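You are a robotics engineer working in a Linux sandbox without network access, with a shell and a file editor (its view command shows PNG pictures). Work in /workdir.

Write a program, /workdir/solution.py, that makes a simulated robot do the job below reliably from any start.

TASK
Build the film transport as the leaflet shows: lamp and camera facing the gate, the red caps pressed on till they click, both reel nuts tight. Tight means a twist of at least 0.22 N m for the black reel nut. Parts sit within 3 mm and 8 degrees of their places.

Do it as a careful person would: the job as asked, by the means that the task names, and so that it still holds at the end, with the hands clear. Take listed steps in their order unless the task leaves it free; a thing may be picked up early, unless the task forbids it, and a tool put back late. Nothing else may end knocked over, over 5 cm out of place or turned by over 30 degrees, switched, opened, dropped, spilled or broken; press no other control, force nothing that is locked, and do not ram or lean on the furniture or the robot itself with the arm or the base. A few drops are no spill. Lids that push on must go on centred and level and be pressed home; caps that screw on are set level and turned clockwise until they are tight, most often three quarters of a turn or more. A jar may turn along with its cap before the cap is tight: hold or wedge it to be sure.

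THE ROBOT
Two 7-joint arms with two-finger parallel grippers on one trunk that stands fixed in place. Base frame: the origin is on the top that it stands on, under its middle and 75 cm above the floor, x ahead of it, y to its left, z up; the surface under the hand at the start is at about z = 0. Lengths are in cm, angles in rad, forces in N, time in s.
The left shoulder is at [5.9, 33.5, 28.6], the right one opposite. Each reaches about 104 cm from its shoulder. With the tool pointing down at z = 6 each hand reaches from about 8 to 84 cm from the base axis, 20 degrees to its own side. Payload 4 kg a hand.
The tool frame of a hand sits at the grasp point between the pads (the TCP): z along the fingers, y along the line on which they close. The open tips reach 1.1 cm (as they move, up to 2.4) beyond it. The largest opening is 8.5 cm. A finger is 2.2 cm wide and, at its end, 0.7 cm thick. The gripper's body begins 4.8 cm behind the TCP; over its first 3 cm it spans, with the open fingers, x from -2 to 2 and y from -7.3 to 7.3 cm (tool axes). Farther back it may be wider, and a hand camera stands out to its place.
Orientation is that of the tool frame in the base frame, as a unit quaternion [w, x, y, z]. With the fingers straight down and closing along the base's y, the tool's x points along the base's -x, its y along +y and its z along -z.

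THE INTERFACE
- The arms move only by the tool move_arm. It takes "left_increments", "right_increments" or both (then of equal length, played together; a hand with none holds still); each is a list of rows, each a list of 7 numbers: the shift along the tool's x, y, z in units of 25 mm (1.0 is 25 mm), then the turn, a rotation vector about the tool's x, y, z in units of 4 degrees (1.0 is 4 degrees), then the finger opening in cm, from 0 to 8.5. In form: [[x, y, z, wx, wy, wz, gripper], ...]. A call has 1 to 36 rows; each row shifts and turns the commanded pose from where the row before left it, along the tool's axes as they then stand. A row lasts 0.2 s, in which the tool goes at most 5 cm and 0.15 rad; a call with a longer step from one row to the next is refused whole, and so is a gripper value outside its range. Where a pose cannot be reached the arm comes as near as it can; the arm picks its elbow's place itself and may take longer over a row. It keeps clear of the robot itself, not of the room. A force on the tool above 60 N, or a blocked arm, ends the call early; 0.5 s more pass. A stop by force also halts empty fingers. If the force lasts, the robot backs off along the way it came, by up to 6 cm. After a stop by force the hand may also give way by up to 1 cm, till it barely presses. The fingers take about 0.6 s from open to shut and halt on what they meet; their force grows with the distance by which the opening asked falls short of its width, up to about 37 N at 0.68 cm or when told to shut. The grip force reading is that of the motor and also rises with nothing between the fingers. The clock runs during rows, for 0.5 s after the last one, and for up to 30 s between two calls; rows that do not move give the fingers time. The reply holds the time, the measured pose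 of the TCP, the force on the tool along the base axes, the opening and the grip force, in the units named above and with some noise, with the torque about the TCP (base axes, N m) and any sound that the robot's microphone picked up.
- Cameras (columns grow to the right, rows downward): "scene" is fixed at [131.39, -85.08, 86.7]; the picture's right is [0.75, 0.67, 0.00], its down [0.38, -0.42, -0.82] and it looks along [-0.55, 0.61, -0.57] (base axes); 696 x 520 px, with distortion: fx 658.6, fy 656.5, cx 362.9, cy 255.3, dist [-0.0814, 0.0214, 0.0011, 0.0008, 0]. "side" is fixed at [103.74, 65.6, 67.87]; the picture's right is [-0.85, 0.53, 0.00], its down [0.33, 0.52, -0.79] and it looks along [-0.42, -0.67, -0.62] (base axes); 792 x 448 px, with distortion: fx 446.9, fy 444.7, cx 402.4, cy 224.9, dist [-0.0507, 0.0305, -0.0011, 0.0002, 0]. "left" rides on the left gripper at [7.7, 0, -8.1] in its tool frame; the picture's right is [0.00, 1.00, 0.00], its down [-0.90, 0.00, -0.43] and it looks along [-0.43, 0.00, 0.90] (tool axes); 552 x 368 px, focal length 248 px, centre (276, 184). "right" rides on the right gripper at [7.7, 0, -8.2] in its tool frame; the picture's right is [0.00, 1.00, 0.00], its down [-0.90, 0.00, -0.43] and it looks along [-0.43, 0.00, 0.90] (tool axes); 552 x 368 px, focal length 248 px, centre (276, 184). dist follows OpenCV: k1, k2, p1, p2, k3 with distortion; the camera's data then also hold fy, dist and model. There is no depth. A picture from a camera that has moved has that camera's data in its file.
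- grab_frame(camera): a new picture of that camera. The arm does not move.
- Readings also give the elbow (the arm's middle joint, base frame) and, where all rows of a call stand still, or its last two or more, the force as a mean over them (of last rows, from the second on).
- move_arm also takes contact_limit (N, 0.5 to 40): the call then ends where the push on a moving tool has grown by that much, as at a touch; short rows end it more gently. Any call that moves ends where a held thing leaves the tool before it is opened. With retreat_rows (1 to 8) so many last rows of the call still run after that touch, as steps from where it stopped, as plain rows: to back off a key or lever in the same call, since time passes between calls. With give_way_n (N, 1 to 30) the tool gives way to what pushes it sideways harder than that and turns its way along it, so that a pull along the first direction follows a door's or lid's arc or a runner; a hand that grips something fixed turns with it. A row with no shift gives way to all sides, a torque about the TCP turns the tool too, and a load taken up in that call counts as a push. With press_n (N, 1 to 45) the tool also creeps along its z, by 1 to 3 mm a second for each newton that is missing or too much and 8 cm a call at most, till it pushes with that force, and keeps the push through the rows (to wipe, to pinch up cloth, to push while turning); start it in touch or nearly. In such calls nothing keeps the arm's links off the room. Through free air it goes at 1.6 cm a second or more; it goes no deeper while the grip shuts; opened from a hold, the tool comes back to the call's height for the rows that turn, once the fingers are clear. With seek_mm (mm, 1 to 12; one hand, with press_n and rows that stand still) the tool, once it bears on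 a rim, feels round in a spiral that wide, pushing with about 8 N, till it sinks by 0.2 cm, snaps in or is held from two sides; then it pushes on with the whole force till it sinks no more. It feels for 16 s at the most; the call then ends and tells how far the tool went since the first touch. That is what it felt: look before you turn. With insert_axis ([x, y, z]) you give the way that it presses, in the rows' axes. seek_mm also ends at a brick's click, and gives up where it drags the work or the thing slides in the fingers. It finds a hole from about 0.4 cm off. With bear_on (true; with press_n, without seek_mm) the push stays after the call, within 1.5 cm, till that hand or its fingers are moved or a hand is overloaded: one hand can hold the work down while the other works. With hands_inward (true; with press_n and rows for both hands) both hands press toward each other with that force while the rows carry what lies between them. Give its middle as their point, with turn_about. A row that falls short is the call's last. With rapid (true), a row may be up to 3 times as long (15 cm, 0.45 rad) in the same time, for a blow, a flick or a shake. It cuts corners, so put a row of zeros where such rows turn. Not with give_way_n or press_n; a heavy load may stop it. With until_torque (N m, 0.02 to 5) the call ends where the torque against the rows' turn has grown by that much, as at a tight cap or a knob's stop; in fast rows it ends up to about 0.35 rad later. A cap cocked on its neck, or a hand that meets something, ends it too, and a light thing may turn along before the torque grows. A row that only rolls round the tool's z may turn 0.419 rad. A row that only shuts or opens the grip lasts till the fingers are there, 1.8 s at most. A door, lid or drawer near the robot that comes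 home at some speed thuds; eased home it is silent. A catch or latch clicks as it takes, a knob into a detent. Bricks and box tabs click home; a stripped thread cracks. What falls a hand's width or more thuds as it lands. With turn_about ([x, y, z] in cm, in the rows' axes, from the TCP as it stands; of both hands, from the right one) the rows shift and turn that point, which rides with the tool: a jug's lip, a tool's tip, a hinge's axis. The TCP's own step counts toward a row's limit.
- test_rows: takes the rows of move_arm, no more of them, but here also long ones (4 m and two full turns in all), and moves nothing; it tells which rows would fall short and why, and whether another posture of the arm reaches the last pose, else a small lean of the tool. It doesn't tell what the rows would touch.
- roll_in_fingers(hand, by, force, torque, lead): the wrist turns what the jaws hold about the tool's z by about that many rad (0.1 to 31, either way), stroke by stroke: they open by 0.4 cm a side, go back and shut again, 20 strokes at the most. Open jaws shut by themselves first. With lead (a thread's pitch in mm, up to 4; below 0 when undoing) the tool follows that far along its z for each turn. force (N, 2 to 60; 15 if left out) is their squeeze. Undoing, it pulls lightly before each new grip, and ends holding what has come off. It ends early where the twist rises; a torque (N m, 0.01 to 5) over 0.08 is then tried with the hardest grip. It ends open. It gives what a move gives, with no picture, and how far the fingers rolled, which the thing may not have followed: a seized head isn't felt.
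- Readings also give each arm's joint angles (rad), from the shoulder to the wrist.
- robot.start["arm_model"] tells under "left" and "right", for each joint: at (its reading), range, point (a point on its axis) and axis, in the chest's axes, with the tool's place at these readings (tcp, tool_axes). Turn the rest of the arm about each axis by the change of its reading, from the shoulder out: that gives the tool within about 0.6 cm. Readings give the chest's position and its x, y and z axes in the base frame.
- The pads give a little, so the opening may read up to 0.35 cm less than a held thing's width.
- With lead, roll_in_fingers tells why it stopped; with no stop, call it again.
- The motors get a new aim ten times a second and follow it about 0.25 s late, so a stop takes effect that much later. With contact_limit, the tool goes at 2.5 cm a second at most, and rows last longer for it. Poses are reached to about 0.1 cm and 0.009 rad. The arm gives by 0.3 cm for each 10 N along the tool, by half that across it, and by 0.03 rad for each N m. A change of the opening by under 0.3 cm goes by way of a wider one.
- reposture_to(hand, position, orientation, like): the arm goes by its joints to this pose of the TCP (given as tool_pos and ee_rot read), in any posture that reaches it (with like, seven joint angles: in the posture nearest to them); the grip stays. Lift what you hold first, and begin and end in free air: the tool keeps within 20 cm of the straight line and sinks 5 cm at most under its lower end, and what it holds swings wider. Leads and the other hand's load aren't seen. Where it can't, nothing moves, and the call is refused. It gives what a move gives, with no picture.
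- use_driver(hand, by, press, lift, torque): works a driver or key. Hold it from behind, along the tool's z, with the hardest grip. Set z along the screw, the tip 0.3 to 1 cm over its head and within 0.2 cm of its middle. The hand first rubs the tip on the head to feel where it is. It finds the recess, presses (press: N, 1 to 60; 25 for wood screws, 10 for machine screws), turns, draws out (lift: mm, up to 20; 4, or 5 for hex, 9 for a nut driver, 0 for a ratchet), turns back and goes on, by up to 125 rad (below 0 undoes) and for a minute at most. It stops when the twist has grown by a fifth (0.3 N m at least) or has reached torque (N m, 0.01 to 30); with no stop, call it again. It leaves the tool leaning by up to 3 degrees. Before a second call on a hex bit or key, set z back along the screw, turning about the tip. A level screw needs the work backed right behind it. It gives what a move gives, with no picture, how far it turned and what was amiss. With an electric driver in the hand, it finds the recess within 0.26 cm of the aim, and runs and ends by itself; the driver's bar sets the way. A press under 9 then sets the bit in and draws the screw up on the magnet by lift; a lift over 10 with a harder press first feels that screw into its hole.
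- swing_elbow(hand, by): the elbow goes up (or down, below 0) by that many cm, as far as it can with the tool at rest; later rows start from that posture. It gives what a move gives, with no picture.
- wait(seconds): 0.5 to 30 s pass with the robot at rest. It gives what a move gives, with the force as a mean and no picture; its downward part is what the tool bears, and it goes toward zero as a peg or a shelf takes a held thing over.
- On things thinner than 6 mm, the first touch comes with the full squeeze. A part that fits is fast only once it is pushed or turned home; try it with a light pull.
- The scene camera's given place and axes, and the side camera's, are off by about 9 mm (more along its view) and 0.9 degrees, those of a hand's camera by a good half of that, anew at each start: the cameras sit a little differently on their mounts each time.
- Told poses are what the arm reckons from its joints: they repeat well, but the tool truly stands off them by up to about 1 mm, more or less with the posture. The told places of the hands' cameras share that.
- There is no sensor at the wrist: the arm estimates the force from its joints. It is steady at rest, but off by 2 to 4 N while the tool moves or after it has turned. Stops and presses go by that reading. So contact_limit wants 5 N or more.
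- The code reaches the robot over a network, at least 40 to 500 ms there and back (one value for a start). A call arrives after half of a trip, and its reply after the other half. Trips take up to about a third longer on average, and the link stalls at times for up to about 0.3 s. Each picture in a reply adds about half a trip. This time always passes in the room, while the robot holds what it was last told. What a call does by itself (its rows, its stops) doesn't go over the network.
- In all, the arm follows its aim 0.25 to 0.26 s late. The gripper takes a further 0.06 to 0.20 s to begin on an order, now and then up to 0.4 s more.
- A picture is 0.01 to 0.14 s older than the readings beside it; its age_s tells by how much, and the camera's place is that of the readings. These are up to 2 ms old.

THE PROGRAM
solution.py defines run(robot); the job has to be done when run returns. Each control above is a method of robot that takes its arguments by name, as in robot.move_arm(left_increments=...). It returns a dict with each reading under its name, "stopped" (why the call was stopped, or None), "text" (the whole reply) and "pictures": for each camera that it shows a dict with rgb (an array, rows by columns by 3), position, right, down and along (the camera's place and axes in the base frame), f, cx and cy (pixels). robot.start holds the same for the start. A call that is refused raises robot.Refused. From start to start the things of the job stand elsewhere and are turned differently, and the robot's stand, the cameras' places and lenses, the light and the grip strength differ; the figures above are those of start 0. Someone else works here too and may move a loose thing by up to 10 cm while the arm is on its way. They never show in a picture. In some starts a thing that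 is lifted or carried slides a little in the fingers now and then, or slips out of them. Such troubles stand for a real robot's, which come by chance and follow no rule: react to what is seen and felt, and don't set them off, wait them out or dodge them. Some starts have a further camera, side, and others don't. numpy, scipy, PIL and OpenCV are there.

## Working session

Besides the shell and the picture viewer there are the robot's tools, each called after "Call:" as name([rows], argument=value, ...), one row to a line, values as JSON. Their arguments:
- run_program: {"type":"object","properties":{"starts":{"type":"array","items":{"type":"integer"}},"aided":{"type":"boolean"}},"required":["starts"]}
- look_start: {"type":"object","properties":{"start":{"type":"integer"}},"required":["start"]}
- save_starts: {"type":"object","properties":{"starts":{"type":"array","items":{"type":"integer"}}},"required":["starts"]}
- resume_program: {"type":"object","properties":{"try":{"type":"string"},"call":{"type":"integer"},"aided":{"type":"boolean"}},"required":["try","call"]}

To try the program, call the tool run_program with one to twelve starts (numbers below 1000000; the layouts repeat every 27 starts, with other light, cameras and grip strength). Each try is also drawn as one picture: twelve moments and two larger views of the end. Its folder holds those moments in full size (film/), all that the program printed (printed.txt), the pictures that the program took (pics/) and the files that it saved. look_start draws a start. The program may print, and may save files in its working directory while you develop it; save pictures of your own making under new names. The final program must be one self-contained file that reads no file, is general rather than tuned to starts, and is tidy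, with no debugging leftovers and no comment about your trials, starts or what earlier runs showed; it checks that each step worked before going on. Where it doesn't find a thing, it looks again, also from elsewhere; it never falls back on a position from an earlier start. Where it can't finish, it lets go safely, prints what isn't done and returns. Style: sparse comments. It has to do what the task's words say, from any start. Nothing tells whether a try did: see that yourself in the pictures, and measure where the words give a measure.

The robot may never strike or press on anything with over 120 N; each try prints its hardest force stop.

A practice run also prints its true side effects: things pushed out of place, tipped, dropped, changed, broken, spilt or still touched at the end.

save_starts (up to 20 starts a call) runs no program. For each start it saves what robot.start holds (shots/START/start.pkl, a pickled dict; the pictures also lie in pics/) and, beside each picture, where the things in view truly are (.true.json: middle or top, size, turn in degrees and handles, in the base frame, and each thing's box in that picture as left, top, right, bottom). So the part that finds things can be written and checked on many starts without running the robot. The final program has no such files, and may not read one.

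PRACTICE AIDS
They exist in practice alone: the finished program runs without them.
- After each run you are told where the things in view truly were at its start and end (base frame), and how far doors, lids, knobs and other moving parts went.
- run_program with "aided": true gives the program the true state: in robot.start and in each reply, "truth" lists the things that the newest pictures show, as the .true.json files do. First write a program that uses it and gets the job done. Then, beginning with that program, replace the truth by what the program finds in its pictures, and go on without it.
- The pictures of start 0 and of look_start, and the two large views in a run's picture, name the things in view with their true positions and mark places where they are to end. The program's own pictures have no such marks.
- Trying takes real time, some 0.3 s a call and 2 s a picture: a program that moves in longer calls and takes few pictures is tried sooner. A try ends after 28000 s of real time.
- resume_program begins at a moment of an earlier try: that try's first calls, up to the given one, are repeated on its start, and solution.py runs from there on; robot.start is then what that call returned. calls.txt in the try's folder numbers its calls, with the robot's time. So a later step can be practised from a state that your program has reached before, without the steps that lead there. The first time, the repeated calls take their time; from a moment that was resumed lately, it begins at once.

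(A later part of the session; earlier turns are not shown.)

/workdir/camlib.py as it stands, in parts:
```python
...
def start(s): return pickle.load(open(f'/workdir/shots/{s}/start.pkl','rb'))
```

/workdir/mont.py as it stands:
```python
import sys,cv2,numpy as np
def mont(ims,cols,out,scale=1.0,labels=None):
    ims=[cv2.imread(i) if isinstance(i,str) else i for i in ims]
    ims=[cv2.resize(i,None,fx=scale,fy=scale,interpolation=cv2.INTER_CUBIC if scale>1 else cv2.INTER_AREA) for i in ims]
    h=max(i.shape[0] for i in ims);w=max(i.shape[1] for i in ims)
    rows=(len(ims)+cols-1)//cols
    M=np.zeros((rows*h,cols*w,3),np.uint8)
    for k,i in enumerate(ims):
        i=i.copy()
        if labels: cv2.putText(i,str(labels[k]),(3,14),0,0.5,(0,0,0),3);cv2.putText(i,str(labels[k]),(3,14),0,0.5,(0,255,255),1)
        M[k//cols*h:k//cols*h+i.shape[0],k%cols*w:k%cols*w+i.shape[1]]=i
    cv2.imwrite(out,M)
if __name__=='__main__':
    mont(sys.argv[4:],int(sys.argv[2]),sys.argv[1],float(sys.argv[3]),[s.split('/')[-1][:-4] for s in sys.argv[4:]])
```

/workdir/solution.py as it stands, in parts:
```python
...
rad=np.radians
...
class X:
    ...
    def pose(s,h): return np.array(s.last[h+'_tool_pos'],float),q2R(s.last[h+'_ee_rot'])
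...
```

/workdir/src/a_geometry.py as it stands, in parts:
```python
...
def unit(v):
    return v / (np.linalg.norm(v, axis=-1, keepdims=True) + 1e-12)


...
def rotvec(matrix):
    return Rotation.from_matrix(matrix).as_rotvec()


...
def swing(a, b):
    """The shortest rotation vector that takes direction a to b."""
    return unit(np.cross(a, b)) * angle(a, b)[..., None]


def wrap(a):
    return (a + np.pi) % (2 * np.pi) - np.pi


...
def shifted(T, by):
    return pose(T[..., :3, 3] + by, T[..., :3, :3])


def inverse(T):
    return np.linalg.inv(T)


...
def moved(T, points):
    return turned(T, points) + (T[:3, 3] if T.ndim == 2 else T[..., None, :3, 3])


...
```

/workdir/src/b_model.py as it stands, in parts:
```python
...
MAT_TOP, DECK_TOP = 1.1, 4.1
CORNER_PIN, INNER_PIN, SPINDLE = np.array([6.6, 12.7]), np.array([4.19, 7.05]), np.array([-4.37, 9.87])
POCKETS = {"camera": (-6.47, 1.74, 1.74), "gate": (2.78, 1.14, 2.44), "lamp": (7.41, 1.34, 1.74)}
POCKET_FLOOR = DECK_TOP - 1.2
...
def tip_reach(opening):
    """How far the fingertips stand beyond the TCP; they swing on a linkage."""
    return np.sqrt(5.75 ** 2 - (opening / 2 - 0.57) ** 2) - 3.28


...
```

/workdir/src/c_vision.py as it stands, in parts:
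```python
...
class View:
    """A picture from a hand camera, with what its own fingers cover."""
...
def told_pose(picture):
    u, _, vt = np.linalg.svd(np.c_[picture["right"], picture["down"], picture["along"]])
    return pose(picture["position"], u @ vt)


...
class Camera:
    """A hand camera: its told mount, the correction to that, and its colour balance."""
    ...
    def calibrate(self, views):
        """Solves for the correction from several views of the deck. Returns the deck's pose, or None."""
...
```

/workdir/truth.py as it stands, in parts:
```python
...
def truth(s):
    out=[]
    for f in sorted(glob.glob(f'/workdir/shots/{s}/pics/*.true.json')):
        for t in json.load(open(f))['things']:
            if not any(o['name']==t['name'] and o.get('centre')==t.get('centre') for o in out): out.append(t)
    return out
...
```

```bash
cd /workdir && cat src/b_model.py && cat src/c_vision.py && cat dev.py
```

```text
# ---------------------------------------------------------------- the kit and the gripper
# The deck's frame lies on the table under the deck's middle, with x pointing away from the leaflet.

MAT_TOP, DECK_TOP = 1.1, 4.1
CORNER_PIN, INNER_PIN, SPINDLE = np.array([6.6, 12.7]), np.array([4.19, 7.05]), np.array([-4.37, 9.87])
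POCKETS = {"camera": (-6.47, 1.74, 1.74), "gate": (2.78, 1.14, 2.44), "lamp": (7.41, 1.34, 1.74)}
POCKET_FLOOR = DECK_TOP - 1.2
DECK_COLOUR = np.array([180, 170, 152])
FILM_PATH = np.array([(-3.91, 12.46), (6.39, 14.2), (7.91, 13.5), (7.91, 11.88), (2.68, 8.35), (2.17, 7.04),
                      (2.79, 2.54)])

TABLE = box((-60, 21.5), (-100, 48), (-3, 0))
MAT = box((-31.5, 18.5), 34, (-1, MAT_TOP))
DECK = box(9.5, 15, (0, DECK_TOP))
POSTS = [drum(radius, DECK_TOP, DECK_TOP + height, at=at * (1, side)) for side in (-1, 1)
         for at, radius, height in ((CORNER_PIN, 0.4, 3.9), (INNER_PIN, 0.4, 3.9), (INNER_PIN, 0.7, 1.0),
                                    (SPINDLE, 0.4, 4.2), (SPINDLE, 1.3, 0.9))]
POCKET_RIMS = [box((x - half_x, x + half_x), half_y, (DECK_TOP, DECK_TOP)) for x, half_x, half_y in POCKETS.values()]
LEAFLET = box((-0.4, 0), 21, (0, 30.5))
LEAFLET_POSE = pose((-12.5, 0, MAT_TOP), rot(-Y * rad(30)))
LEAFLET_STAND = box((-28, -13), 21, (0, MAT_TOP + 0.3))


def tip_reach(opening):
    """How far the fingertips stand beyond the TCP; they swing on a linkage."""
    return np.sqrt(5.75 ** 2 - (opening / 2 - 0.57) ** 2) - 3.28


def finger_solids(opening):
    tip, gap = tip_reach(opening), opening / 2
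    return [box(half_x, (side * inner, side * outer), z) for side in (-1, 1) for half_x, inner, outer, z in (
        (1.1, gap, gap + 0.75, (tip - 3.75, tip)),
        (0.75, gap + 0.75, gap + 1.45, (tip - 3.75, tip - 1.5)),
        (1.95, gap + 0.1, gap + 3.2, (tip - 5.8, tip - 3.75)),
        (1.95, gap / 3, gap / 2 + 5, (-8.5, tip - 5.8)))]


HAND_BODY = [box(3.9, 4.4, (-14, -6.3)), drum(4.8, -35, -14), box((3.9, 10.5), 2.6, (-12.5, -6.6))]


# ---------------------------------------------------------------- pictures

def sample(image, uv):
    uv = np.asarray(uv, np.float32)
    flat = np.full((-(-uv[..., 0].size // 512) * 512 + 512, 2), -9, np.float32)
    flat[:uv[..., 0].size] = uv.reshape(-1, 2)
    values = cv2.remap(image, flat.reshape(-1, 512, 2), None, cv2.INTER_LINEAR)
    return values.reshape((-1,) + image.shape[2:])[:uv[..., 0].size].reshape(uv.shape[:-1] + image.shape[2:])


def blur(image, sigma):
    return cv2.GaussianBlur(np.asarray(image, np.float32), (0, 0), sigma)


def ramp(value, low, high):
    return np.clip((value - low) / (high - low), 0, 1)


class View:
    """A picture from a hand camera, with what its own fingers cover."""

    def __init__(self, picture, camera, opening):
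        self.rgb, self.camera, self.opening = np.asarray(picture["rgb"], np.uint8), camera, opening
        self.focal, self.middle = picture["f"], np.array([picture["cx"], picture["cy"]]) - 0.5
        self.told = told_pose(picture)
        self.tool = self.told @ inverse(camera.mount)
        self.place()

    def place(self):
        self.pose = self.told @ self.camera.correction
        self.free = np.zeros(self.rgb.shape[:2], np.uint8)
        self.free[3:-3, 3:-3] = 255
        for solid in finger_solids(self.opening):
            hull = cv2.convexHull(self.project(moved(self.tool, solid.skin(99))).astype(np.int32))
            cv2.fillConvexPoly(self.free, hull, 0)
            cv2.polylines(self.free, [hull], True, 0, 5)

    @property
    def eye(self):
        return self.pose[:3, 3]

    def local(self, points):
        return (points - self.eye) @ self.pose[:3, :3]

    def project(self, points):
        q = self.local(points)
        return q[..., :2] / np.maximum(q[..., 2:], 0.1) * self.focal + self.middle

    def scale(self, point):
        """Pixels per cm at a point."""
        return self.focal / max(self.local(point)[2], 1)

    def shows(self, points, blockers=()):
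        shown = sample(self.free, self.project(points)) == 255
        for body in blockers:
            shown &= ~body.hides(points, self.eye)
        return shown

    def across(self, points, tangents):
        """Where edge points appear, and the edge's normal there."""
        uv = self.project(points)
        t = unit(self.project(points + 0.01 * tangents) - uv)
        return uv, np.stack([t[..., 1], -t[..., 0]], -1)

    def pull(self, points, normals):
        """How a point's shift along a normal in the picture depends on its shift in the room."""
        q = self.local(points)
        g = np.c_[normals, -np.sum(normals * q[:, :2], 1) / q[:, 2]] * self.focal / q[:, 2:]
        return g @ self.pose[:3, :3].T

    def edge_strength(self, uv, normals):
        gx, gy, level = (sample(image, uv) for image in slopes(self))
        nx, ny = normals[..., :1], normals[..., 1:]
        return (np.linalg.norm(gx * nx + gy * ny, axis=-1) - np.linalg.norm(gx * ny - gy * nx, axis=-1)) / level

    def line_strength(self, uv, normals):
        return sample(red_lines(self), uv)


def told_pose(picture):
    u, _, vt = np.linalg.svd(np.c_[picture["right"], picture["down"], picture["along"]])
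    return pose(picture["position"], u @ vt)


@lru_cache(8)
def slopes(view):
    image = blur(view.rgb, 0.6)
    level = 5 + 0.07 * blur(image.max(-1), 2)
    return cv2.Sobel(image, -1, 1, 0, scale=1 / 8), cv2.Sobel(image, -1, 0, 1, scale=1 / 8), level


@lru_cache(8)
def red_lines(view):
    red, green = view.rgb[..., 0] + 5.0, view.rgb[..., 1] + 5.0
    redness = np.log(red / green)
    return blur((blur(green, 1.9) - blur(green, 0.8)) / 5 * ramp(blur(redness, 1) - blur(redness, 4), 0.01, 0.03), 0.5)


def nearest_peaks(strength, uv, normals, reach):
    """Looks along each normal for the feature: its offset in pixels and how clear it is, from 0 to 1."""
    offsets = np.arange(-np.ceil(2 * reach) - 1, np.ceil(2 * reach) + 2) / 2
    r = strength(uv[:, None] + offsets[:, None] * normals[:, None], normals[:, None])
    before, here, after = r[:, :-2], r[:, 1:-1], r[:, 2:]
    peak = np.where((here >= before) & (here > after), np.maximum(here, 0), 0)
    pick = np.arange(len(uv)), np.argmax(np.sqrt(peak) * np.exp(-(offsets[1:-1] / reach) ** 2), 1)
    bend = np.minimum(before[pick] - 2 * here[pick] + after[pick], -1e-6)
    fine = np.clip(0.25 * (before[pick] - after[pick]) / bend, -0.25, 0.25)
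    return offsets[1:-1][pick[1]] + fine, ramp(peak[pick], 0.2, 1)


def robust_step(jacobian, offsets, weights, width, stiffness, strain):
    """The step that best closes the offsets, against a prior with this stiffness and present strain."""
    step = np.zeros(jacobian.shape[1])
    for scale in (2 * width, width, width):
        w = weights / (1 + ((offsets - jacobian @ step) / scale) ** 2)
        step = np.linalg.solve(jacobian.T @ (jacobian * w[:, None]) + stiffness,
                               jacobian.T @ (w * offsets) - stiffness @ strain)
    return step


def nudged(T, step):
    return pose(T[:3, 3] + step[:3], rot(step[3:]) @ T[:3, :3])


def difference(T, reference):
    return np.r_[T[:3, 3] - reference[:3, 3], rotvec(T[:3, :3] @ reference[:3, :3].T)]


def springs(shift, turn, axes=np.eye(3)):
    """The stiffness of a prior that allows these shifts along and turns about the axes."""
    both = np.kron(np.eye(2), axes)
    return both @ np.diag(1 / np.r_[np.ones(3) * shift, np.ones(3) * turn] ** 2) @ both.T


# ---------------------------------------------------------------- the deck, and the cameras' true places

def film_path_marks():
    points, tangents = [], []
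    for side in (-1, 1):
        corners = np.c_[FILM_PATH * (1, side), np.full(len(FILM_PATH), DECK_TOP)]
        for a, b in zip(corners, corners[1:]):
            for t in spaced(np.linalg.norm(b - a) / 2 - 0.1, 0.35):
                points.append((a + b) / 2 + t * unit(b - a))
                tangents.append(unit(b - a))
    return np.array(points), np.array(tangents)


PATH_MARKS = film_path_marks()
RIM_MARKS = tuple(np.concatenate(a) for a in zip(*[rim.edges(0.4) for rim in POCKET_RIMS]))


def spot_deck(view):
    """Roughly where the deck is: a warm rectangle on the cold mat."""
    xs, ys = np.arange(30, 85, 0.25), np.arange(-38, 38, 0.25)
    grid = np.stack(np.meshgrid(xs, ys, [DECK_TOP], indexing="ij"), -1)[:, :, 0]
    shown = view.shows(grid)
    warmth = sample(blur(np.log((view.rgb[..., 0] + 5.0) / (view.rgb[..., 2] + 5.0)), 1), view.project(grid))
    cold, warm = np.percentile(warmth[shown], [15, 85])
    warmth = np.float32(shown * np.clip((2 * warmth - cold - warm) / (warm - cold + 1e-6) * 2, -1, 1))
    window = np.stack(np.meshgrid(*[np.arange(-88, 89) / 4] * 2, [0], indexing="ij"), -1)[:, :, 0]
    found = []
    for yaw in rad(np.arange(-24, 25, 2)):
        beyond = (np.abs(window @ rot(Z * yaw)) - DECK.half)[..., :2].max(-1)
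        template = np.select([beyond < -3, beyond < 0, beyond < 2.5], [0.2, 1, -1])
        match = cv2.filter2D(warmth, -1, template, borderType=cv2.BORDER_CONSTANT)
        i, j = np.unravel_index(match.argmax(), match.shape)
        found.append((match[i, j], xs[i], ys[j], yaw))
    _, x, y, yaw = max(found)
    return pose((x, y, 0), rot(Z * yaw))


def deck_matches(view, deck, reach, blockers=()):
    """The deck's marks that a view shows: points in the deck's frame, where they appear, normals and weights."""
    found = []
    for (points, tangents), strength in ((PATH_MARKS, view.line_strength), (RIM_MARKS, view.edge_strength)):
        shown = view.shows(moved(deck, points), blockers)
        uv, normals = view.across(moved(deck, points[shown]), turned(deck, tangents[shown]))
        offsets, weights = nearest_peaks(strength, uv, normals, reach)
        found.append((points[shown], uv + offsets[:, None] * normals, normals, weights))
    return [np.concatenate(a) for a in zip(*found)]


def fit_deck(view, guess, stiffness, reaches, blockers=()):
    """The deck's pose as one view has it, and how many of its marks agree."""
    deck = guess
    for reach in reaches:
        points, uv, normals, weights = deck_matches(view, deck, reach, blockers)
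        points = moved(deck, points)
        offsets, g = np.sum((uv - view.project(points)) * normals, 1), view.pull(points, normals)
        deck = nudged(deck, robust_step(np.c_[g, np.cross(points - deck[:3, 3], g)], offsets, weights, reach / 4,
                                        stiffness, difference(deck, guess)))
    return deck, np.sum(weights * (np.abs(offsets) < 0.7))


class Camera:
    """A hand camera: its told mount, the correction to that, and its colour balance."""

    def __init__(self, mount):
        self.mount, self.correction, self.gains = mount, np.eye(4), np.ones(3, np.float32)

    def calibrate(self, views):
        """Solves for the correction from several views of the deck. Returns the deck's pose, or None."""
        seen = []
        for view in views:
            deck, agreeing = fit_deck(view, spot_deck(view), springs(1, (0.01, 0.01, 0.03)), (12, 9, 6, 4, 3, 2, 2))
            if agreeing > 70:
                seen.append((view, deck, deck_matches(view, deck, 1.5)))
        if len(seen) < len(views) - 1:
            return None
        start = seen[0][1]
        guess = pose(start[:3, 3] * (1, 1, 0), rot(Z * rotvec(start[:3, :3])[2]))

        def unpack(x):
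            return nudged(np.eye(4), x[:6]), nudged(guess, np.r_[x[6:8], 0, 0, 0, x[8]]), x[9:].reshape(-1, 6)

        def misfit(x):
            correction, deck, slack = unpack(x)
            rows = [x[:3] / 0.6, x[3:6] / 0.012, slack[:, :3].ravel() / 0.03, slack[:, 3:].ravel() / 0.001]
            for (view, _, (points, uv, normals, weights)), s in zip(seen, slack):
                view.pose = nudged(view.told @ correction, s)
                rows.append(np.arcsinh(weights * np.sum((uv - view.project(moved(deck, points))) * normals, 1) / 0.4))
            return np.concatenate(rows)

        self.correction, deck, self.slack = unpack(least_squares(misfit, np.zeros(9 + 6 * len(seen)), x_scale="jac").x)
        for view in views:
            view.place()
        bare = moved(deck, box((-3, 1), 6, (DECK_TOP, DECK_TOP)).skin(0.5))
        colour = np.median(np.concatenate([sample(v.rgb, v.project(bare))[v.shows(bare)] for v, _, _ in seen]), 0)
        self.gains = np.float32(DECK_COLOUR / colour * colour.mean() / DECK_COLOUR.mean())
        return deck


import glob,pickle,time,sys,os
for f in sorted(glob.glob('/workdir/src/*.py')): exec(compile(open(f).read(),f,'exec'))
from mont import mont
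np.set_printoptions(precision=3,suppress=True,linewidth=200)
def toolpose(r,h):
    q=r[h+'_ee_rot']; return pose(r[h+'_tool_pos'],Rotation.from_quat([*q[1:],q[0]]).as_matrix())
def load(run):
    D=pickle.load(open(f'/workdir/runs/{run}/data.pkl','rb')); out={}
    for h in('right','left'):
        cam=Camera(inverse(toolpose(D['start'],h))@told_pose(D['start']['pictures'][h]))
        V=[]
        for hh,t,p,r in D['pics']:
            if hh==h: v=View(p,cam,r[h+'_grip_width']); v.tag=t; v.truth=r.get('truth'); V.append(v)
        deck=cam.calibrate([v for v in V if v.tag=='cal'])
        for v in V: v.place()
        out[h]=(cam,deck,V)
    return D,out
def dots(im,uv,c=(255,0,255),r=14):
    for q in uv:
        if np.abs(q).max()<1e4: cv2.circle(im,(int(q[0]*16),int(q[1]*16)),r,c,-1,cv2.LINE_AA,4)
```

```bash
cd /workdir && cat xlib.py && cat e2.py && cat truth.py mont.py up.py
```

```text
import numpy as np, cv2, time, pickle, os, sys
from scipy.spatial.transform import Rotation as Rot
np.set_printoptions(precision=2,suppress=True,linewidth=200)
DOWN=np.diag([-1.,1,-1])
def rz(a): return Rot.from_rotvec([0,0,a]).as_matrix()
def ry(a): return Rot.from_rotvec([0,a,0]).as_matrix()
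def rx(a): return Rot.from_rotvec([a,0,0]).as_matrix()
rad=np.radians
def q2R(q): return Rot.from_quat([q[1],q[2],q[3],q[0]]).as_matrix()
def R2q(R):
    q=Rot.from_matrix(R).as_quat(); return [float(q[3]),*map(float,q[:3])]
class X:
    def __init__(s,robot):
        s.r=robot; s.last=robot.start; s.g={h:min(8.5,robot.start[h+'_grip_width']) for h in('left','right')}
    def pose(s,h): return np.array(s.last[h+'_tool_pos'],float),q2R(s.last[h+'_ee_rot'])
    def rows(s,p0,R0,p1,R1,g,step=4.5,astep=0.14):
        rv=Rot.from_matrix(R0.T@R1).as_rotvec()
        n=int(max(1,np.ceil(np.linalg.norm(p1-p0)/step),np.ceil(np.linalg.norm(rv)/astep)))
        out=[];R=R0
        for i in range(n):
            out.append([*map(float,R.T@(p1-p0)/n/2.5),*map(float,rv/n/rad(4)),float(g)])
            R=R@Rot.from_rotvec(rv/n).as_matrix()
        return out
    def call(s,h,rows,**kw):
        t=time.time()
        s.last=s.r.move_arm(**{h+'_increments':rows},**kw); s.g[h]=rows[-1][6]
        return s.last
    def go(s,h,p=None,R=None,g=None,step=4.5,astep=0.14,**kw):
        p0,R0=s.pose(h)
        p=p0 if p is None else np.array(p,float); R=R0 if R is None else R; g=s.g[h] if g is None else g
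        rows=s.rows(p0,R0,p,R,g,step,astep)
        for i in range(0,len(rows),36):
            s.call(h,rows[i:i+36],**kw)
            if s.last['stopped']: break
        s.show(h,'go',p)
        return s.last
    def show(s,h,tag='',p=None):
        l=s.last
        print(f"[{l['time_s']:.1f}] {tag} {h}",'aim',p,'at',l[h+'_tool_pos'],l[h+'_ee_rot'],'F',l[h+'_force'],'T',l[h+'_wrist_torque'],'w',l[h+'_grip_width'],l[h+'_grasp_force'],'STOP:'+str(l['stopped']) if l['stopped'] else '')
    def rep(s,h,p,R,like=None):
        kw={} if like is None else {'like':list(map(float,like))}
        s.last=s.r.reposture_to(hand=h,position=list(map(float,p)),orientation=R2q(R),**kw); s.show(h,'rep',p); return s.last
    def pic(s,c):
        r=s.r.grab_frame(camera=c); return r['pictures'][c]
SH={'left':np.array([5.9,33.5,28.6]),'right':np.array([5.9,-33.5,28.6])}
def lean(h,p,yaw,t0=0):
    p=np.array(p,float); d=p-SH[h]; d[2]=0; d/=np.linalg.norm(d); ax=np.cross(d,[0,0,1])
    for t in range(t0,60):
        R=Rot.from_rotvec(ax*rad(t)).as_matrix()@rz(rad(yaw))@DOWN
        if np.linalg.norm(p-30.9*R[:,2]-SH[h])<68.5: return R
def run(robot):
    x=X(robot); T0=time.time(); t00=time.strftime('%X'); x.show=lambda *a:None
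    D={'truth':robot.start['truth'],'pics':[],'start':robot.start}
    def snap(h,tag):
        r=robot.grab_frame(camera=h); p=r['pictures'][h]; D['pics'].append((h,tag,p,dict({k:v for k,v in x.last.items() if k.startswith(h)},truth=r.get('truth')))); return p
    for h,s in(('left',1),('right',-1)):
        x.go(h,[50,s*34,34]); x.rep(h,[50,s*36,32],rz(rad(180))@DOWN,like=[0,.4,0,1.4,0,1.3,0]); print(x.last[h+'_joint angles'],x.last['time_s'])
    rng=np.random.default_rng(int(D['truth'][0]['centre'][0]*10))
    for h,s in(('right',-1),('left',1)):
        for px,py in((37,41),(37,32),(50,23),(50,38),(61,38),(61,22),(63,6)):
            P=[px,s*py,20 if px>40 else 23]
            x.go(h,P,ry(rad(-22))@rz(rad(180))@DOWN); snap(h,'survey')
        for P,yaw in(([58,s*2,20],0),([56,s*2,17],-80),([56,s*2,17],70),([54,s*12,15],10)):
            x.go(h,P,lean(h,P,180+s*yaw)); snap(h,'cal')
        for t in sorted(D['truth'],key=lambda t:-t['centre'][0]):
            c=np.array(t['centre'])
            if c[1]*s<=0 or (t['tilt']==0 and rng.random()>0.2): continue
            for yaw,dz in((-215,10),(-145,5.5)):
                P=[c[0],c[1],t['foot_top_z'][1]+dz]
                if dz==10:
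                    p0,_=x.pose(h); x.go(h,[p0[0],p0[1],15]); P[2]=14
                x.go(h,P,lean(h,P,yaw)); snap(h,t['name'])
        p0,_=x.pose(h); x.go(h,[p0[0],p0[1],15])
        if s<0: x.go(h,[48,s*36,24],rz(rad(-179))@DOWN)
    print(t00,'real',time.time()-T0,'sim',x.last['time_s'])
    pickle.dump(D,open('data.pkl','wb'))
import json,glob
def truth(s):
    out=[]
    for f in sorted(glob.glob(f'/workdir/shots/{s}/pics/*.true.json')):
        for t in json.load(open(f))['things']:
            if not any(o['name']==t['name'] and o.get('centre')==t.get('centre') for o in out): out.append(t)
    return out
if __name__=='__main__':
    import collections
    D=collections.defaultdict(list)
    for s in range(27):
        for t in truth(s): D[t['name']].append((s,t))
    for n,l in D.items():
        print('##',n,len(l),{tuple(t['size']) for s,t in l}, {k for s,t in l for k in t}-{'name','centre','size','yaw','tilt','foot_top_z','box'})
        print('; '.join(f"{s}:{t['centre'][0]:.0f},{t['centre'][1]:.0f},{t['centre'][2]}"+(f" T{t['tilt']}" if t['tilt'] else '') for s,t in l))
import sys,cv2,numpy as np
def mont(ims,cols,out,scale=1.0,labels=None):
    ims=[cv2.imread(i) if isinstance(i,str) else i for i in ims]
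    ims=[cv2.resize(i,None,fx=scale,fy=scale,interpolation=cv2.INTER_CUBIC if scale>1 else cv2.INTER_AREA) for i in ims]
    h=max(i.shape[0] for i in ims);w=max(i.shape[1] for i in ims)
    rows=(len(ims)+cols-1)//cols
    M=np.zeros((rows*h,cols*w,3),np.uint8)
    for k,i in enumerate(ims):
        i=i.copy()
        if labels: cv2.putText(i,str(labels[k]),(3,14),0,0.5,(0,0,0),3);cv2.putText(i,str(labels[k]),(3,14),0,0.5,(0,255,255),1)
        M[k//cols*h:k//cols*h+i.shape[0],k%cols*w:k%cols*w+i.shape[1]]=i
    cv2.imwrite(out,M)
if __name__=='__main__':
    mont(sys.argv[4:],int(sys.argv[2]),sys.argv[1],float(sys.argv[3]),[s.split('/')[-1][:-4] for s in sys.argv[4:]])
import sys, cv2
# up.py in out x0 y0 x1 y1 scale
a=sys.argv
im=cv2.imread(a[1])
x0,y0,x1,y1=map(int,a[3:7]); s=float(a[7])
cv2.imwrite(a[2],cv2.resize(im[y0:y1,x0:x1],None,fx=s,fy=s,interpolation=cv2.INTER_CUBIC))
```

View /workdir/start0/pics/000_scene.png

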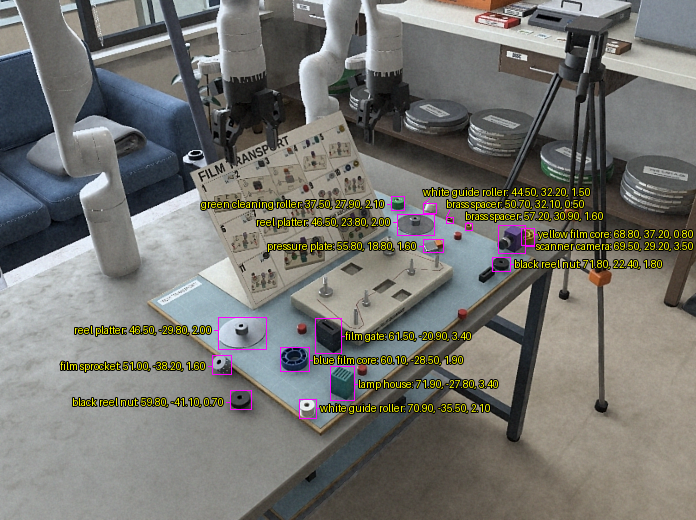

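```bash
cd /workdir && ls v runs runs/005_start2 runs/005_start2/pics | head -150; python3 -c "
from truth import truth
for t in truth(2): print(t)
"; cat e3.py
```

```text
runs:
003_start0
004_start0
005_start2
006_start0
006_start1
006_start15
006_start25
006_start26
006_start7
007_start2

runs/005_start2:
calls.txt
data.pkl
film
film.png
pics
printed.txt
solution.py

runs/005_start2/pics:
000_left.json
000_left.png
000_right.json
000_right.png
000_scene.json
000_scene.png
000_side.json
000_side.png
010_right.json
010_right.png
012_right.json
012_right.png
015_right.json
015_right.png
017_right.json
017_right.png
019_right.json
019_right.png
022_right.json
022_right.png
024_right.json
024_right.png
026_right.json
026_right.png
029_right.json
029_right.png
031_right.json
031_right.png
034_right.json
034_right.png
036_right.json
036_right.png
039_right.json
039_right.png
043_right.json
043_right.png
046_right.json
046_right.png
051_right.json
051_right.png
053_right.json
053_right.png
058_right.json
058_right.png
060_right.json
060_right.png
065_right.json
065_right.png
068_right.json
068_right.png
072_right.json
072_right.png
075_right.json
075_right.png
080_right.json
080_right.png
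082_right.json
082_right.png
087_right.json
087_right.png
090_right.json
090_right.png
094_right.json
094_right.png
097_right.json
097_right.png
101_left.json
101_left.png
103_left.json
103_left.png
105_left.json
105_left.png
108_left.json
108_left.png
110_left.json
110_left.png
112_left.json
112_left.png
114_left.json
114_left.png
116_left.json
116_left.png
119_left.json
119_left.png
121_left.json
121_left.png
123_left.json
123_left.png
126_left.json
126_left.png
128_left.json
128_left.png
133_left.json
133_left.png
135_left.json
135_left.png
140_left.json
140_left.png
142_left.json
142_left.png
147_left.json
147_left.png
149_left.json
149_left.png
154_left.json
154_left.png
156_left.json
156_left.png
161_left.json
161_left.png
163_left.json
163_left.png
167_left.json
167_left.png
170_left.json
170_left.png
174_left.json
174_left.png
176_left.json
176_left.png
181_left.json
181_left.png
183_left.json
183_left.png
191_right.json
191_right.png
200_right.json
200_right.png
{'name': 'reel platter', 'centre': [46.5, -24.8, 2.0], 'size': [9.2, 9.2, 1.9], 'yaw': 90.0, 'tilt': 0, 'foot_top_z': [1.1, 3.0], 'box': [0, 109, 62, 170]}
{'name': 'yellow film core', 'centre': [58.1, 31.3, 1.9], 'size': [5.0, 5.0, 1.6], 'yaw': 67.0, 'tilt': 0, 'foot_top_z': [1.1, 2.7], 'box': [375, 193, 409, 223]}
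{'name': 'brass spacer', 'centre': [46.2, 23.0, 1.6], 'size': [1.6, 1.6, 1.0], 'yaw': -132.0, 'tilt': 0, 'foot_top_z': [1.1, 2.1], 'box': [345, 132, 357, 145]}
{'name': 'white guide roller', 'centre': [66.0, -33.4, 1.0], 'size': [2.6, 2.4, 2.0], 'yaw': -82.0, 'tilt': 0, 'foot_top_z': [0.0, 2.0], 'box': [17, 235, 39, 253]}
{'name': 'reel platter', 'centre': [41.5, 33.6, 2.0], 'size': [9.2, 9.2, 1.9], 'yaw': -136.0, 'tilt': 0, 'foot_top_z': [1.1, 3.0], 'box': [396, 68, 465, 137]}
{'name': 'blue film core', 'centre': [36.9, -26.7, 1.9], 'size': [5.0, 5.0, 1.6], 'yaw': 32.0, 'tilt': 0, 'foot_top_z': [1.1, 2.7]}
{'name': 'brass spacer', 'centre': [76.5, -2.3, 0.5], 'size': [1.6, 1.6, 1.0], 'yaw': -147.0, 'tilt': 0, 'foot_top_z': [0.0, 1.0], 'box': [202, 280, 211, 287]}
{'name': 'white guide roller', 'centre': [62.1, 40.9, 1.0], 'size': [2.6, 2.4, 2.0], 'yaw': -176.0, 'tilt': 0, 'foot_top_z': [0.0, 2.0], 'box': [429, 216, 450, 234]}
{'name': 'green cleaning roller', 'centre': [56.8, 22.2, 2.1], 'size': [3.6, 3.6, 2.0], 'yaw': -143.0, 'tilt': 0, 'foot_top_z': [1.1, 3.1], 'box': [326, 190, 351, 215]}
{'name': 'film sprocket', 'centre': [70.7, -5.6, 2.1], 'size': [2.9, 2.9, 2.0], 'yaw': 80.0, 'tilt': 0, 'foot_top_z': [1.1, 3.1]}
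{'name': 'film gate', 'centre': [74.7, -22.4, 3.4], 'size': [4.8, 2.2, 4.6], 'yaw': -166.0, 'tilt': 0, 'foot_top_z': [1.1, 5.7], 'box': [75, 269, 114, 308]}
{'name': 'pressure plate', 'centre': [63.2, 24.6, 1.6], 'size': [3.1, 1.2, 4.1], 'yaw': 167.0, 'tilt': 80, 'foot_top_z': [0.7, 2.5], 'box': [334, 222, 361, 242]}
{'name': 'lamp house', 'centre': [55.2, -34.3, 2.3], 'size': [3.4, 3.2, 4.6], 'yaw': 10.0, 'tilt': 0, 'foot_top_z': [0.0, 4.6], 'box': [0, 182, 12, 204]}
{'name': 'scanner camera', 'centre': [72.6, 35.3, 3.5], 'size': [3.4, 6.9, 4.8], 'yaw': -107.0, 'tilt': 0, 'foot_top_z': [1.1, 5.9], 'box': [380, 279, 392, 301]}
{'name': 'black reel nut', 'centre': [71.5, -37.7, 0.7], 'size': [3.6, 3.6, 1.4], 'yaw': -68.0, 'tilt': 0, 'foot_top_z': [0.0, 1.4], 'box': [8, 258, 32, 275]}
{'name': 'black reel nut', 'centre': [55.7, 40.8, 0.7], 'size': [3.6, 3.6, 1.4], 'yaw': 83.0, 'tilt': 0, 'foot_top_z': [0.0, 1.4], 'box': [437, 182, 462, 203]}
def run(robot):
    x=X(robot); x.show=lambda *a:None; h='right'; R0=rz(rad(180))@DOWN
    x.go(h,[50,-34,34]); x.rep(h,[50,-36,32],R0,like=[0,.4,0,1.4,0,1.3,0])
    c=[np.array([50,-36,32.]),R0]
    def to(p,R,step=4.5):
        rows=x.rows(c[0],c[1],np.array(p,float),R,8.5,step); c[:]=np.array(p,float),R; return rows
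    def err():
        p,R=x.pose(h); return np.r_[(p-c[0])*10,Rot.from_matrix(R@c[1].T).as_rotvec()*1000,x.last[h+'_force']]
    S=[[0]*6+[8.5]]
    rng=np.random.default_rng(0); out=[]
    print(err())
    for mode in ('fast','fast+still','fine.5','fine.25','fine1'):
        E=[];E2=[]
        for k in range(7):
            p=np.array([58,-15,18.])+rng.uniform(-5,5,3); R=rz(rng.uniform(-.5,.5))@R0
            if mode[:4]=='fast': rows=to(p,R)+S*(2 if mode!='fast' else 0)
            else:
                d=float(mode[4:]); rows=to(p+[0,0,2*d],R)+to(p,R,d+.001)
            x.call(h,rows); E.append(err()); x.call(h,S*3); E2.append(err())
        out.append(f'{mode} mean {np.mean(E,0)} sd {np.std(E,0)}\n  later {np.mean(E2,0)} sd {np.std(E2,0)}')
    for k in range(8):
        p=c[0]+[.03,0,0]; x.call(h,to(p+[0,0,.4],c[1])+to(p,c[1])+S); out.append(f'bob {err()}')
    for k in range(8):
        p=c[0]+[0,.03,0]; x.call(h,to(p,c[1])+S); out.append(f'side {err()}')
    for k in range(4):
        p=c[0]+[0,0,-.5]; x.call(h,to(p,c[1],.1)+S,contact_limit=8); out.append(f'slow {err()} {x.last["stopped"]}')
    open('out.txt','w').write('\n'.join(out))
```

```bash
cd /workdir && python3 - <<'E'
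import re
s=open('src/b_model.py').read()
s=s.replace("MAT = box((-31.5, 18.5), 34, (-1, MAT_TOP))","MAT = box((-33.3, 18.4), 34, (-1, MAT_TOP))\nHOLDER = box((14.2, 15.8), (17.8, 22.2), (0, MAT_TOP + 1.5))")
s=s.replace("pose((-12.5, 0, MAT_TOP)","pose((-13.8, 0, MAT_TOP)").replace("box((-28, -13), 21,","box((-33.3, -14), 21,").replace("(-100, 48)","(-100, 50)")
open('src/b_model.py','w').write(s)
s=open('src/c_vision.py').read()
s=s.replace("- np.linalg.norm(gx * ny - gy * nx, axis=-1)) / level","- np.linalg.norm(gx * ny - gy * nx, axis=-1)) / (5 + level)").replace("level = 5 + 0.07 * blur","level = 0.07 * blur")
open('src/c_vision.py','w').write(s)
E
cat > src/e_arm.py <<'E'
# ---------------------------------------------------------------- the arms

DOWN = np.diag([1.0, -1, -1])
OPEN = 8.5


def lean_and_yaw(rotation):
    lean = swing(-Z, rotation[..., 2])
    x = (rot(-lean) @ rotation)[..., 0]
    return lean, np.arctan2(x[..., 1], x[..., 0])


def hand_pose(position, yaw=0.0, lean=np.zeros(3)):
    return pose(position, rot(lean) @ rot(Z * yaw) @ DOWN)


class Arm:
    def __init__(self, robot, name):
        self.robot, self.name, self.reply = robot, name, robot.start
        self.side = 1 if name == "left" else -1
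        self.shoulder = np.array([5.9, 33.5 * self.side, 28.6])
        self.aim, self.opening = self.tool, OPEN
        self.camera = Camera(inverse(self.tool) @ told_pose(robot.start["pictures"][name]))

    def read(self, key):
        return np.array(self.reply[f"{self.name}_{key}"], float)

    @property
    def tool(self):
        return pose(self.read("tool_pos"), Rotation.from_quat(np.roll(self.read("ee_rot"), -1)).as_matrix())

    def bearing(self, T):
        out = T[..., :3, 3] - self.shoulder
        return np.arctan2(out[..., 1], out[..., 0])

    def line(self, a, b, step=4.5):
        """Poses from a to b that turn the way round which the wrist allows."""
        (lean_a, yaw_a), (lean_b, yaw_b) = lean_and_yaw(a[:3, :3]), lean_and_yaw(b[:3, :3])
        turn = wrap(yaw_b - self.bearing(b)) - wrap(yaw_a - self.bearing(a)) + self.bearing(b) - self.bearing(a)
        if abs(wrap(turn)) < 0.3:
            turn = wrap(turn)
        count = max(np.linalg.norm(b[:3, 3] - a[:3, 3]) / step, np.hypot(turn, np.linalg.norm(lean_b - lean_a)) / 0.13)
        return [hand_pose(a[:3, 3] + t * (b - a)[:3, 3], yaw_a + t * turn, lean_a + t * (lean_b - lean_a))
                for t in np.linspace(0, 1, int(count) + 2)[1:]]

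    def rows(self, poses):
        steps = [inverse(a) @ b for a, b in zip([self.aim] + poses, poses)]
        return [np.r_[s[:3, 3] / 2.5, rotvec(s[:3, :3]) / rad(4), self.opening].tolist() for s in steps]

    def play(self, poses, **options):
        for i in range(0, len(poses), 36):
            self.reply = self.robot.move_arm(**{f"{self.name}_increments": self.rows(poses[i:i + 36])}, **options)
            self.aim = self.tool if self.reply["stopped"] or "press_n" in options or "give_way_n" in options else poses[i:i + 36][-1]
            if self.reply["stopped"]:
                return self.reply["stopped"]

    def go(self, *targets, step=4.5, rest=0, **options):
        poses = [T for a, b in zip((self.aim,) + targets, targets) for T in self.line(a, b, step)]
        return self.play(poses + poses[-1:] * rest, **options)

    def grip(self, opening):
        self.opening = float(opening)
        self.play([self.aim])
        return float(self.read("grip_width"))

    def reposture(self, T):
        self.reply = self.robot.reposture_to(hand=self.name, position=T[:3, 3].tolist(), like=[0, 0.4, 0, 1.4, 0, 1.3, 0],
                                             orientation=np.roll(Rotation.from_matrix(T[:3, :3]).as_quat(), 1).tolist())
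        self.aim = T

    def look(self):
        picture = self.robot.grab_frame(camera=self.name)["pictures"][self.name]
        return View(picture, self.camera, float(self.read("grip_width")))


E
cat > xcommon.py <<'E'
import os, pickle, time
np.set_printoptions(precision=2,suppress=True,linewidth=200)
def leaning(a,p,yaw,reach=68.5):
    p=np.array(p,float); ax=unit(np.cross((p-a.shoulder)*(1,1,0),Z))
    for t in range(60):
        T=hand_pose(p,yaw,ax*rad(t))
        if np.linalg.norm(p-30.95*T[:3,2]-a.shoulder)<reach: return T
LOG=open('out.txt','w')
def log(*a): print(*a,file=LOG,flush=True)
def st(a,tag,ref=np.zeros(3)):
    t=a.reply['text']; extra=[l for l in t.split('\n') if not l.startswith(('left_','right_','time_s','chest'))]
    log(f"[{a.reply['time_s']:.0f}] {tag}",a.tool[:3,3]-ref,'F',a.read('force'),'T',a.read('wrist_torque'),'w',a.read('grip_width'),a.read('grasp_force'),'|',' '.join(extra)[:330] if VERB else (a.reply['stopped'] or '')[:25])
VERB=True
PICS=[]
def snap(a,tag,**k):
    v=a.look(); PICS.append(dict(hand=a.name,tag=tag,rgb=v.rgb,told=v.told,pose=v.pose,focal=v.focal,middle=v.middle,opening=v.opening,mount=a.camera.mount,corr=a.camera.correction,gains=a.camera.gains,deck=getattr(a,'deck',None),**k)); return v
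def prep(robot):
    A={n:Arm(robot,n) for n in('left','right')}
    for a in A.values():
        T=pose((50,34*a.side,34),a.aim[:3,:3]); n=8
        a.play([shifted(a.aim,(T-a.aim)[:3,3]*k/n) for k in range(1,n+1)]); a.reposture(hand_pose((50,36*a.side,32)))
    for a in A.values():
        s=a.side; V=[]
        for P,yaw in(([58,s*2,20],0),([56,s*2,17],-80),([56,s*2,17],70),([54,s*12,15],10)):
            a.go(leaning(a,P,rad(s*yaw)),rest=2); V.append(a.look())
        a.deck=a.camera.calibrate(V); log(a.name,a.deck[:3,3],rotvec(a.deck[:3,:3])*57.3,a.camera.correction[:3,3])
        a.go(hand_pose((48,36*s,24)))
    return A['left'],A['right']
def find(robot,name,side=0):
    return [t for t in robot.start['truth'] if name in t['name'] and t['centre'][1]*side>=0][0]
def up(a,z=16): a.go(pose((*a.aim[:2,3],z),a.aim[:3,:3]))
def pick(a,xy,tipz,w,double=True,yaw=0.):
    """returns TCP z at grasp"""
    z=tipz+tip_reach(w)
    a.opening=w+2
    for y in ([yaw-a.side*np.pi/2] if double else [])+[yaw]:
        if y!=yaw or not double: up(a); a.go(hand_pose((*xy,16),y))
        a.go(hand_pose((*xy,z+3),y),hand_pose((*xy,z),y),rest=1); a.grip(0); st(a,'grip')
        if y!=yaw: a.grip(w+2); a.go(hand_pose((*xy,z+3),y))
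    up(a); return z
def show(a,b,tag):
    s=a.side
    T=pose((52,s*6,26),np.c_[Z,np.cross(-s*Y,Z),-s*Y])
    a.go(hand_pose((52,s*16,26)),T,rest=1)
    b.go(hand_pose((44,-s*8,31)),hand_pose((44,s*1,29)),rest=3); snap(b,tag+'_side',held=a.tool)
    b.go(hand_pose((50,-s*5,29)),hand_pose((52,-s*1.0,28),-s*np.pi/2,s*X*rad(40)),rest=3); snap(b,tag+'_under',held=a.tool)
    b.go(hand_pose((48,-36*s,28))); a.go(hand_pose((52,s*16,22)))
def probe(a,xy,ztop,zend,offs,tag,yaw=0.):
    global VERB; VERB=False
    for o in offs:
        p=np.array(xy)+o
        a.go(hand_pose((*p,ztop+1),yaw),hand_pose((*p,ztop),yaw),rest=1)
        a.go(hand_pose((*p,zend-.3),yaw),step=.2,contact_limit=7); st(a,f'{tag} {o}',np.r_[xy,zend])
        a.aim=hand_pose((*p,a.tool[2,3]),yaw); a.go(hand_pose((*p,ztop+1),yaw))
    VERB=True
def done(): pickle.dump(PICS,open('pics.pkl','wb'))
E
cat > e4.py <<'E'
def run(robot):
    try: main(robot)
    finally: done()
def main(robot):
    L,R=prep(robot); k=int(os.getcwd().split('start')[-1])//27
    O=[(0,0),(.1,0),(-.1,0),(0,.1),(0,-.1),(.2,0),(-.2,0),(0,.2),(0,-.2),(.3,0),(0,.3)]
    def ring(a,b,name,w,h,at,seat,top,offs,side=1,tipup=.15,**seek):
        t=find(robot,name,side); foot=t['foot_top_z'][0]
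        z=pick(a,t['centre'][:2],foot+tipup,w); d=z-foot
        snap(a,name+'_inhand'); show(a,b,name)
        xy=moved(a.deck,np.r_[at*(1,a.side),0])[:2]
        a.go(hand_pose((*xy,16)),hand_pose((*xy,top+d+1),0),rest=3); snap(a,name+'_hover')
        probe(a,xy,top+d+.3,seat+d,offs,name)
        p=xy+(.2,.15); a.go(hand_pose((*p,top+d+.2)),rest=1)
        if seek: a.play([a.aim]*3,**seek); st(a,'seek',np.r_[xy,seat+d]); snap(a,name+'_seek')
        return xy,d
    def finish(a,xy,z,w,name):
        a.go(pose((*a.aim[:2,3],z-.3),a.aim[:3,:3]),step=.2,contact_limit=7); st(a,'down',np.r_[xy,z])
        a.play([a.aim]*3,press_n=10,seek_mm=3); st(a,'seek2',np.r_[xy,z])
        a.grip(w+1.5); up(a); snap(a,name+'_after')
    if k==0:
        r=robot.test_rows(left_increments=[[4,0,0,0,0,0,8],[12,0,0,0,0,0,8],[-12,0,0,0,0,0,8],[0,0,0,0,0,40,8],[0,0,0,0,0,20,8]]); log({k:v for k,v in r.items()})
        r=robot.test_rows(left_increments=[[4,0,0,0,0,0,8]]); log(r)
        xy,d=ring(L,R,'spacer',1.6,1,CORNER_PIN,DECK_TOP,DECK_TOP+3.9,O,press_n=10,seek_mm=4); finish(L,xy,DECK_TOP+d,1.6,'spacer')
        xy,d=ring(L,R,'white',2.6,2,CORNER_PIN,DECK_TOP+1,DECK_TOP+3.9,O[:5],press_n=10,seek_mm=4); finish(L,xy,DECK_TOP+1+d,2.6,'white')
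        xy,d=ring(L,R,'green',3.6,2,INNER_PIN,DECK_TOP+1,DECK_TOP+3.9,O[:1],press_n=10,seek_mm=4); finish(L,xy,DECK_TOP+1+d,3.6,'green')
    if k==1:
        xy,d=ring(L,R,'platter',2.5,1.9,SPINDLE,DECK_TOP+.9,DECK_TOP+4.2,O,tipup=.6,press_n=10,seek_mm=4); finish(L,xy,DECK_TOP+.9+d,2.5,'platter')
        xy,d=ring(L,R,'yellow',5,1.6,SPINDLE,DECK_TOP+1.2,DECK_TOP+4.2,O[:7]); L.go(hand_pose((*xy,DECK_TOP+3.2+d))); finish(L,xy,DECK_TOP+1.2+d,5,'core')
        xy,d=ring(L,R,'nut',3.6,1.4,SPINDLE,DECK_TOP+2.8,DECK_TOP+4.2,O[:7],tipup=.3)
        a=L; ref=np.r_[xy,DECK_TOP+2.8+d]
        a.go(hand_pose((*xy,DECK_TOP+5.2+d)),hand_pose((*xy,DECK_TOP+4.4+d))); a.go(hand_pose(ref),step=.2,contact_limit=6); st(a,'nut set',ref)
        for i in range(3):
            a.reply=robot.roll_in_fingers(hand='left',by=12,force=30,torque=.3,lead=2); st(a,'roll',ref); log(a.reply['text'][-500:],a.reply.keys()); snap(a,'nut_roll')
        a.aim=a.tool; a.opening=5; up(a); snap(a,'nut_after')
    if k==2:
        a=R
        for a,b,name,w,hz,key,face in((R,L,'lamp',3.4,4.6,'lamp',np.pi),):
            t=find(robot,name); foot=t['foot_top_z'][0]; yaw=rad(t['yaw']); lens=rot(Z*yaw)@Y
            c=np.array(t['centre'])-.3*lens
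            z=pick(a,c[:2],foot+2.2,w,False,wrap(yaw-np.pi/2)); d=z-foot; snap(a,name+'_inhand'); show(a,b,name)
            xy=moved(a.deck,np.array([POCKETS[key][0],0,0]))[:2]
            a.go(hand_pose((*xy,16)),hand_pose((*xy,DECK_TOP+d+1),0),rest=3); snap(a,name+'_hover')
            probe(a,xy,DECK_TOP+d+.3,POCKET_FLOOR+d,O,name)
            a.go(hand_pose((*(xy+(.2,.15)),DECK_TOP+d+.2)),rest=1); a.play([a.aim]*3,press_n=10,seek_mm=4); st(a,'seek',np.r_[xy,POCKET_FLOOR+d])
            finish(a,xy,POCKET_FLOOR+d,w,name)
E
cat > build.sh <<'E'
#!/bin/bash
cd /workdir && cat src/*.py "$@" > solution.py && python3 -c "import ast;ast.parse(open('solution.py').read())"
E
chmod +x build.sh && ./build.sh xcommon.py e4.py
```

```text
(no output)
```

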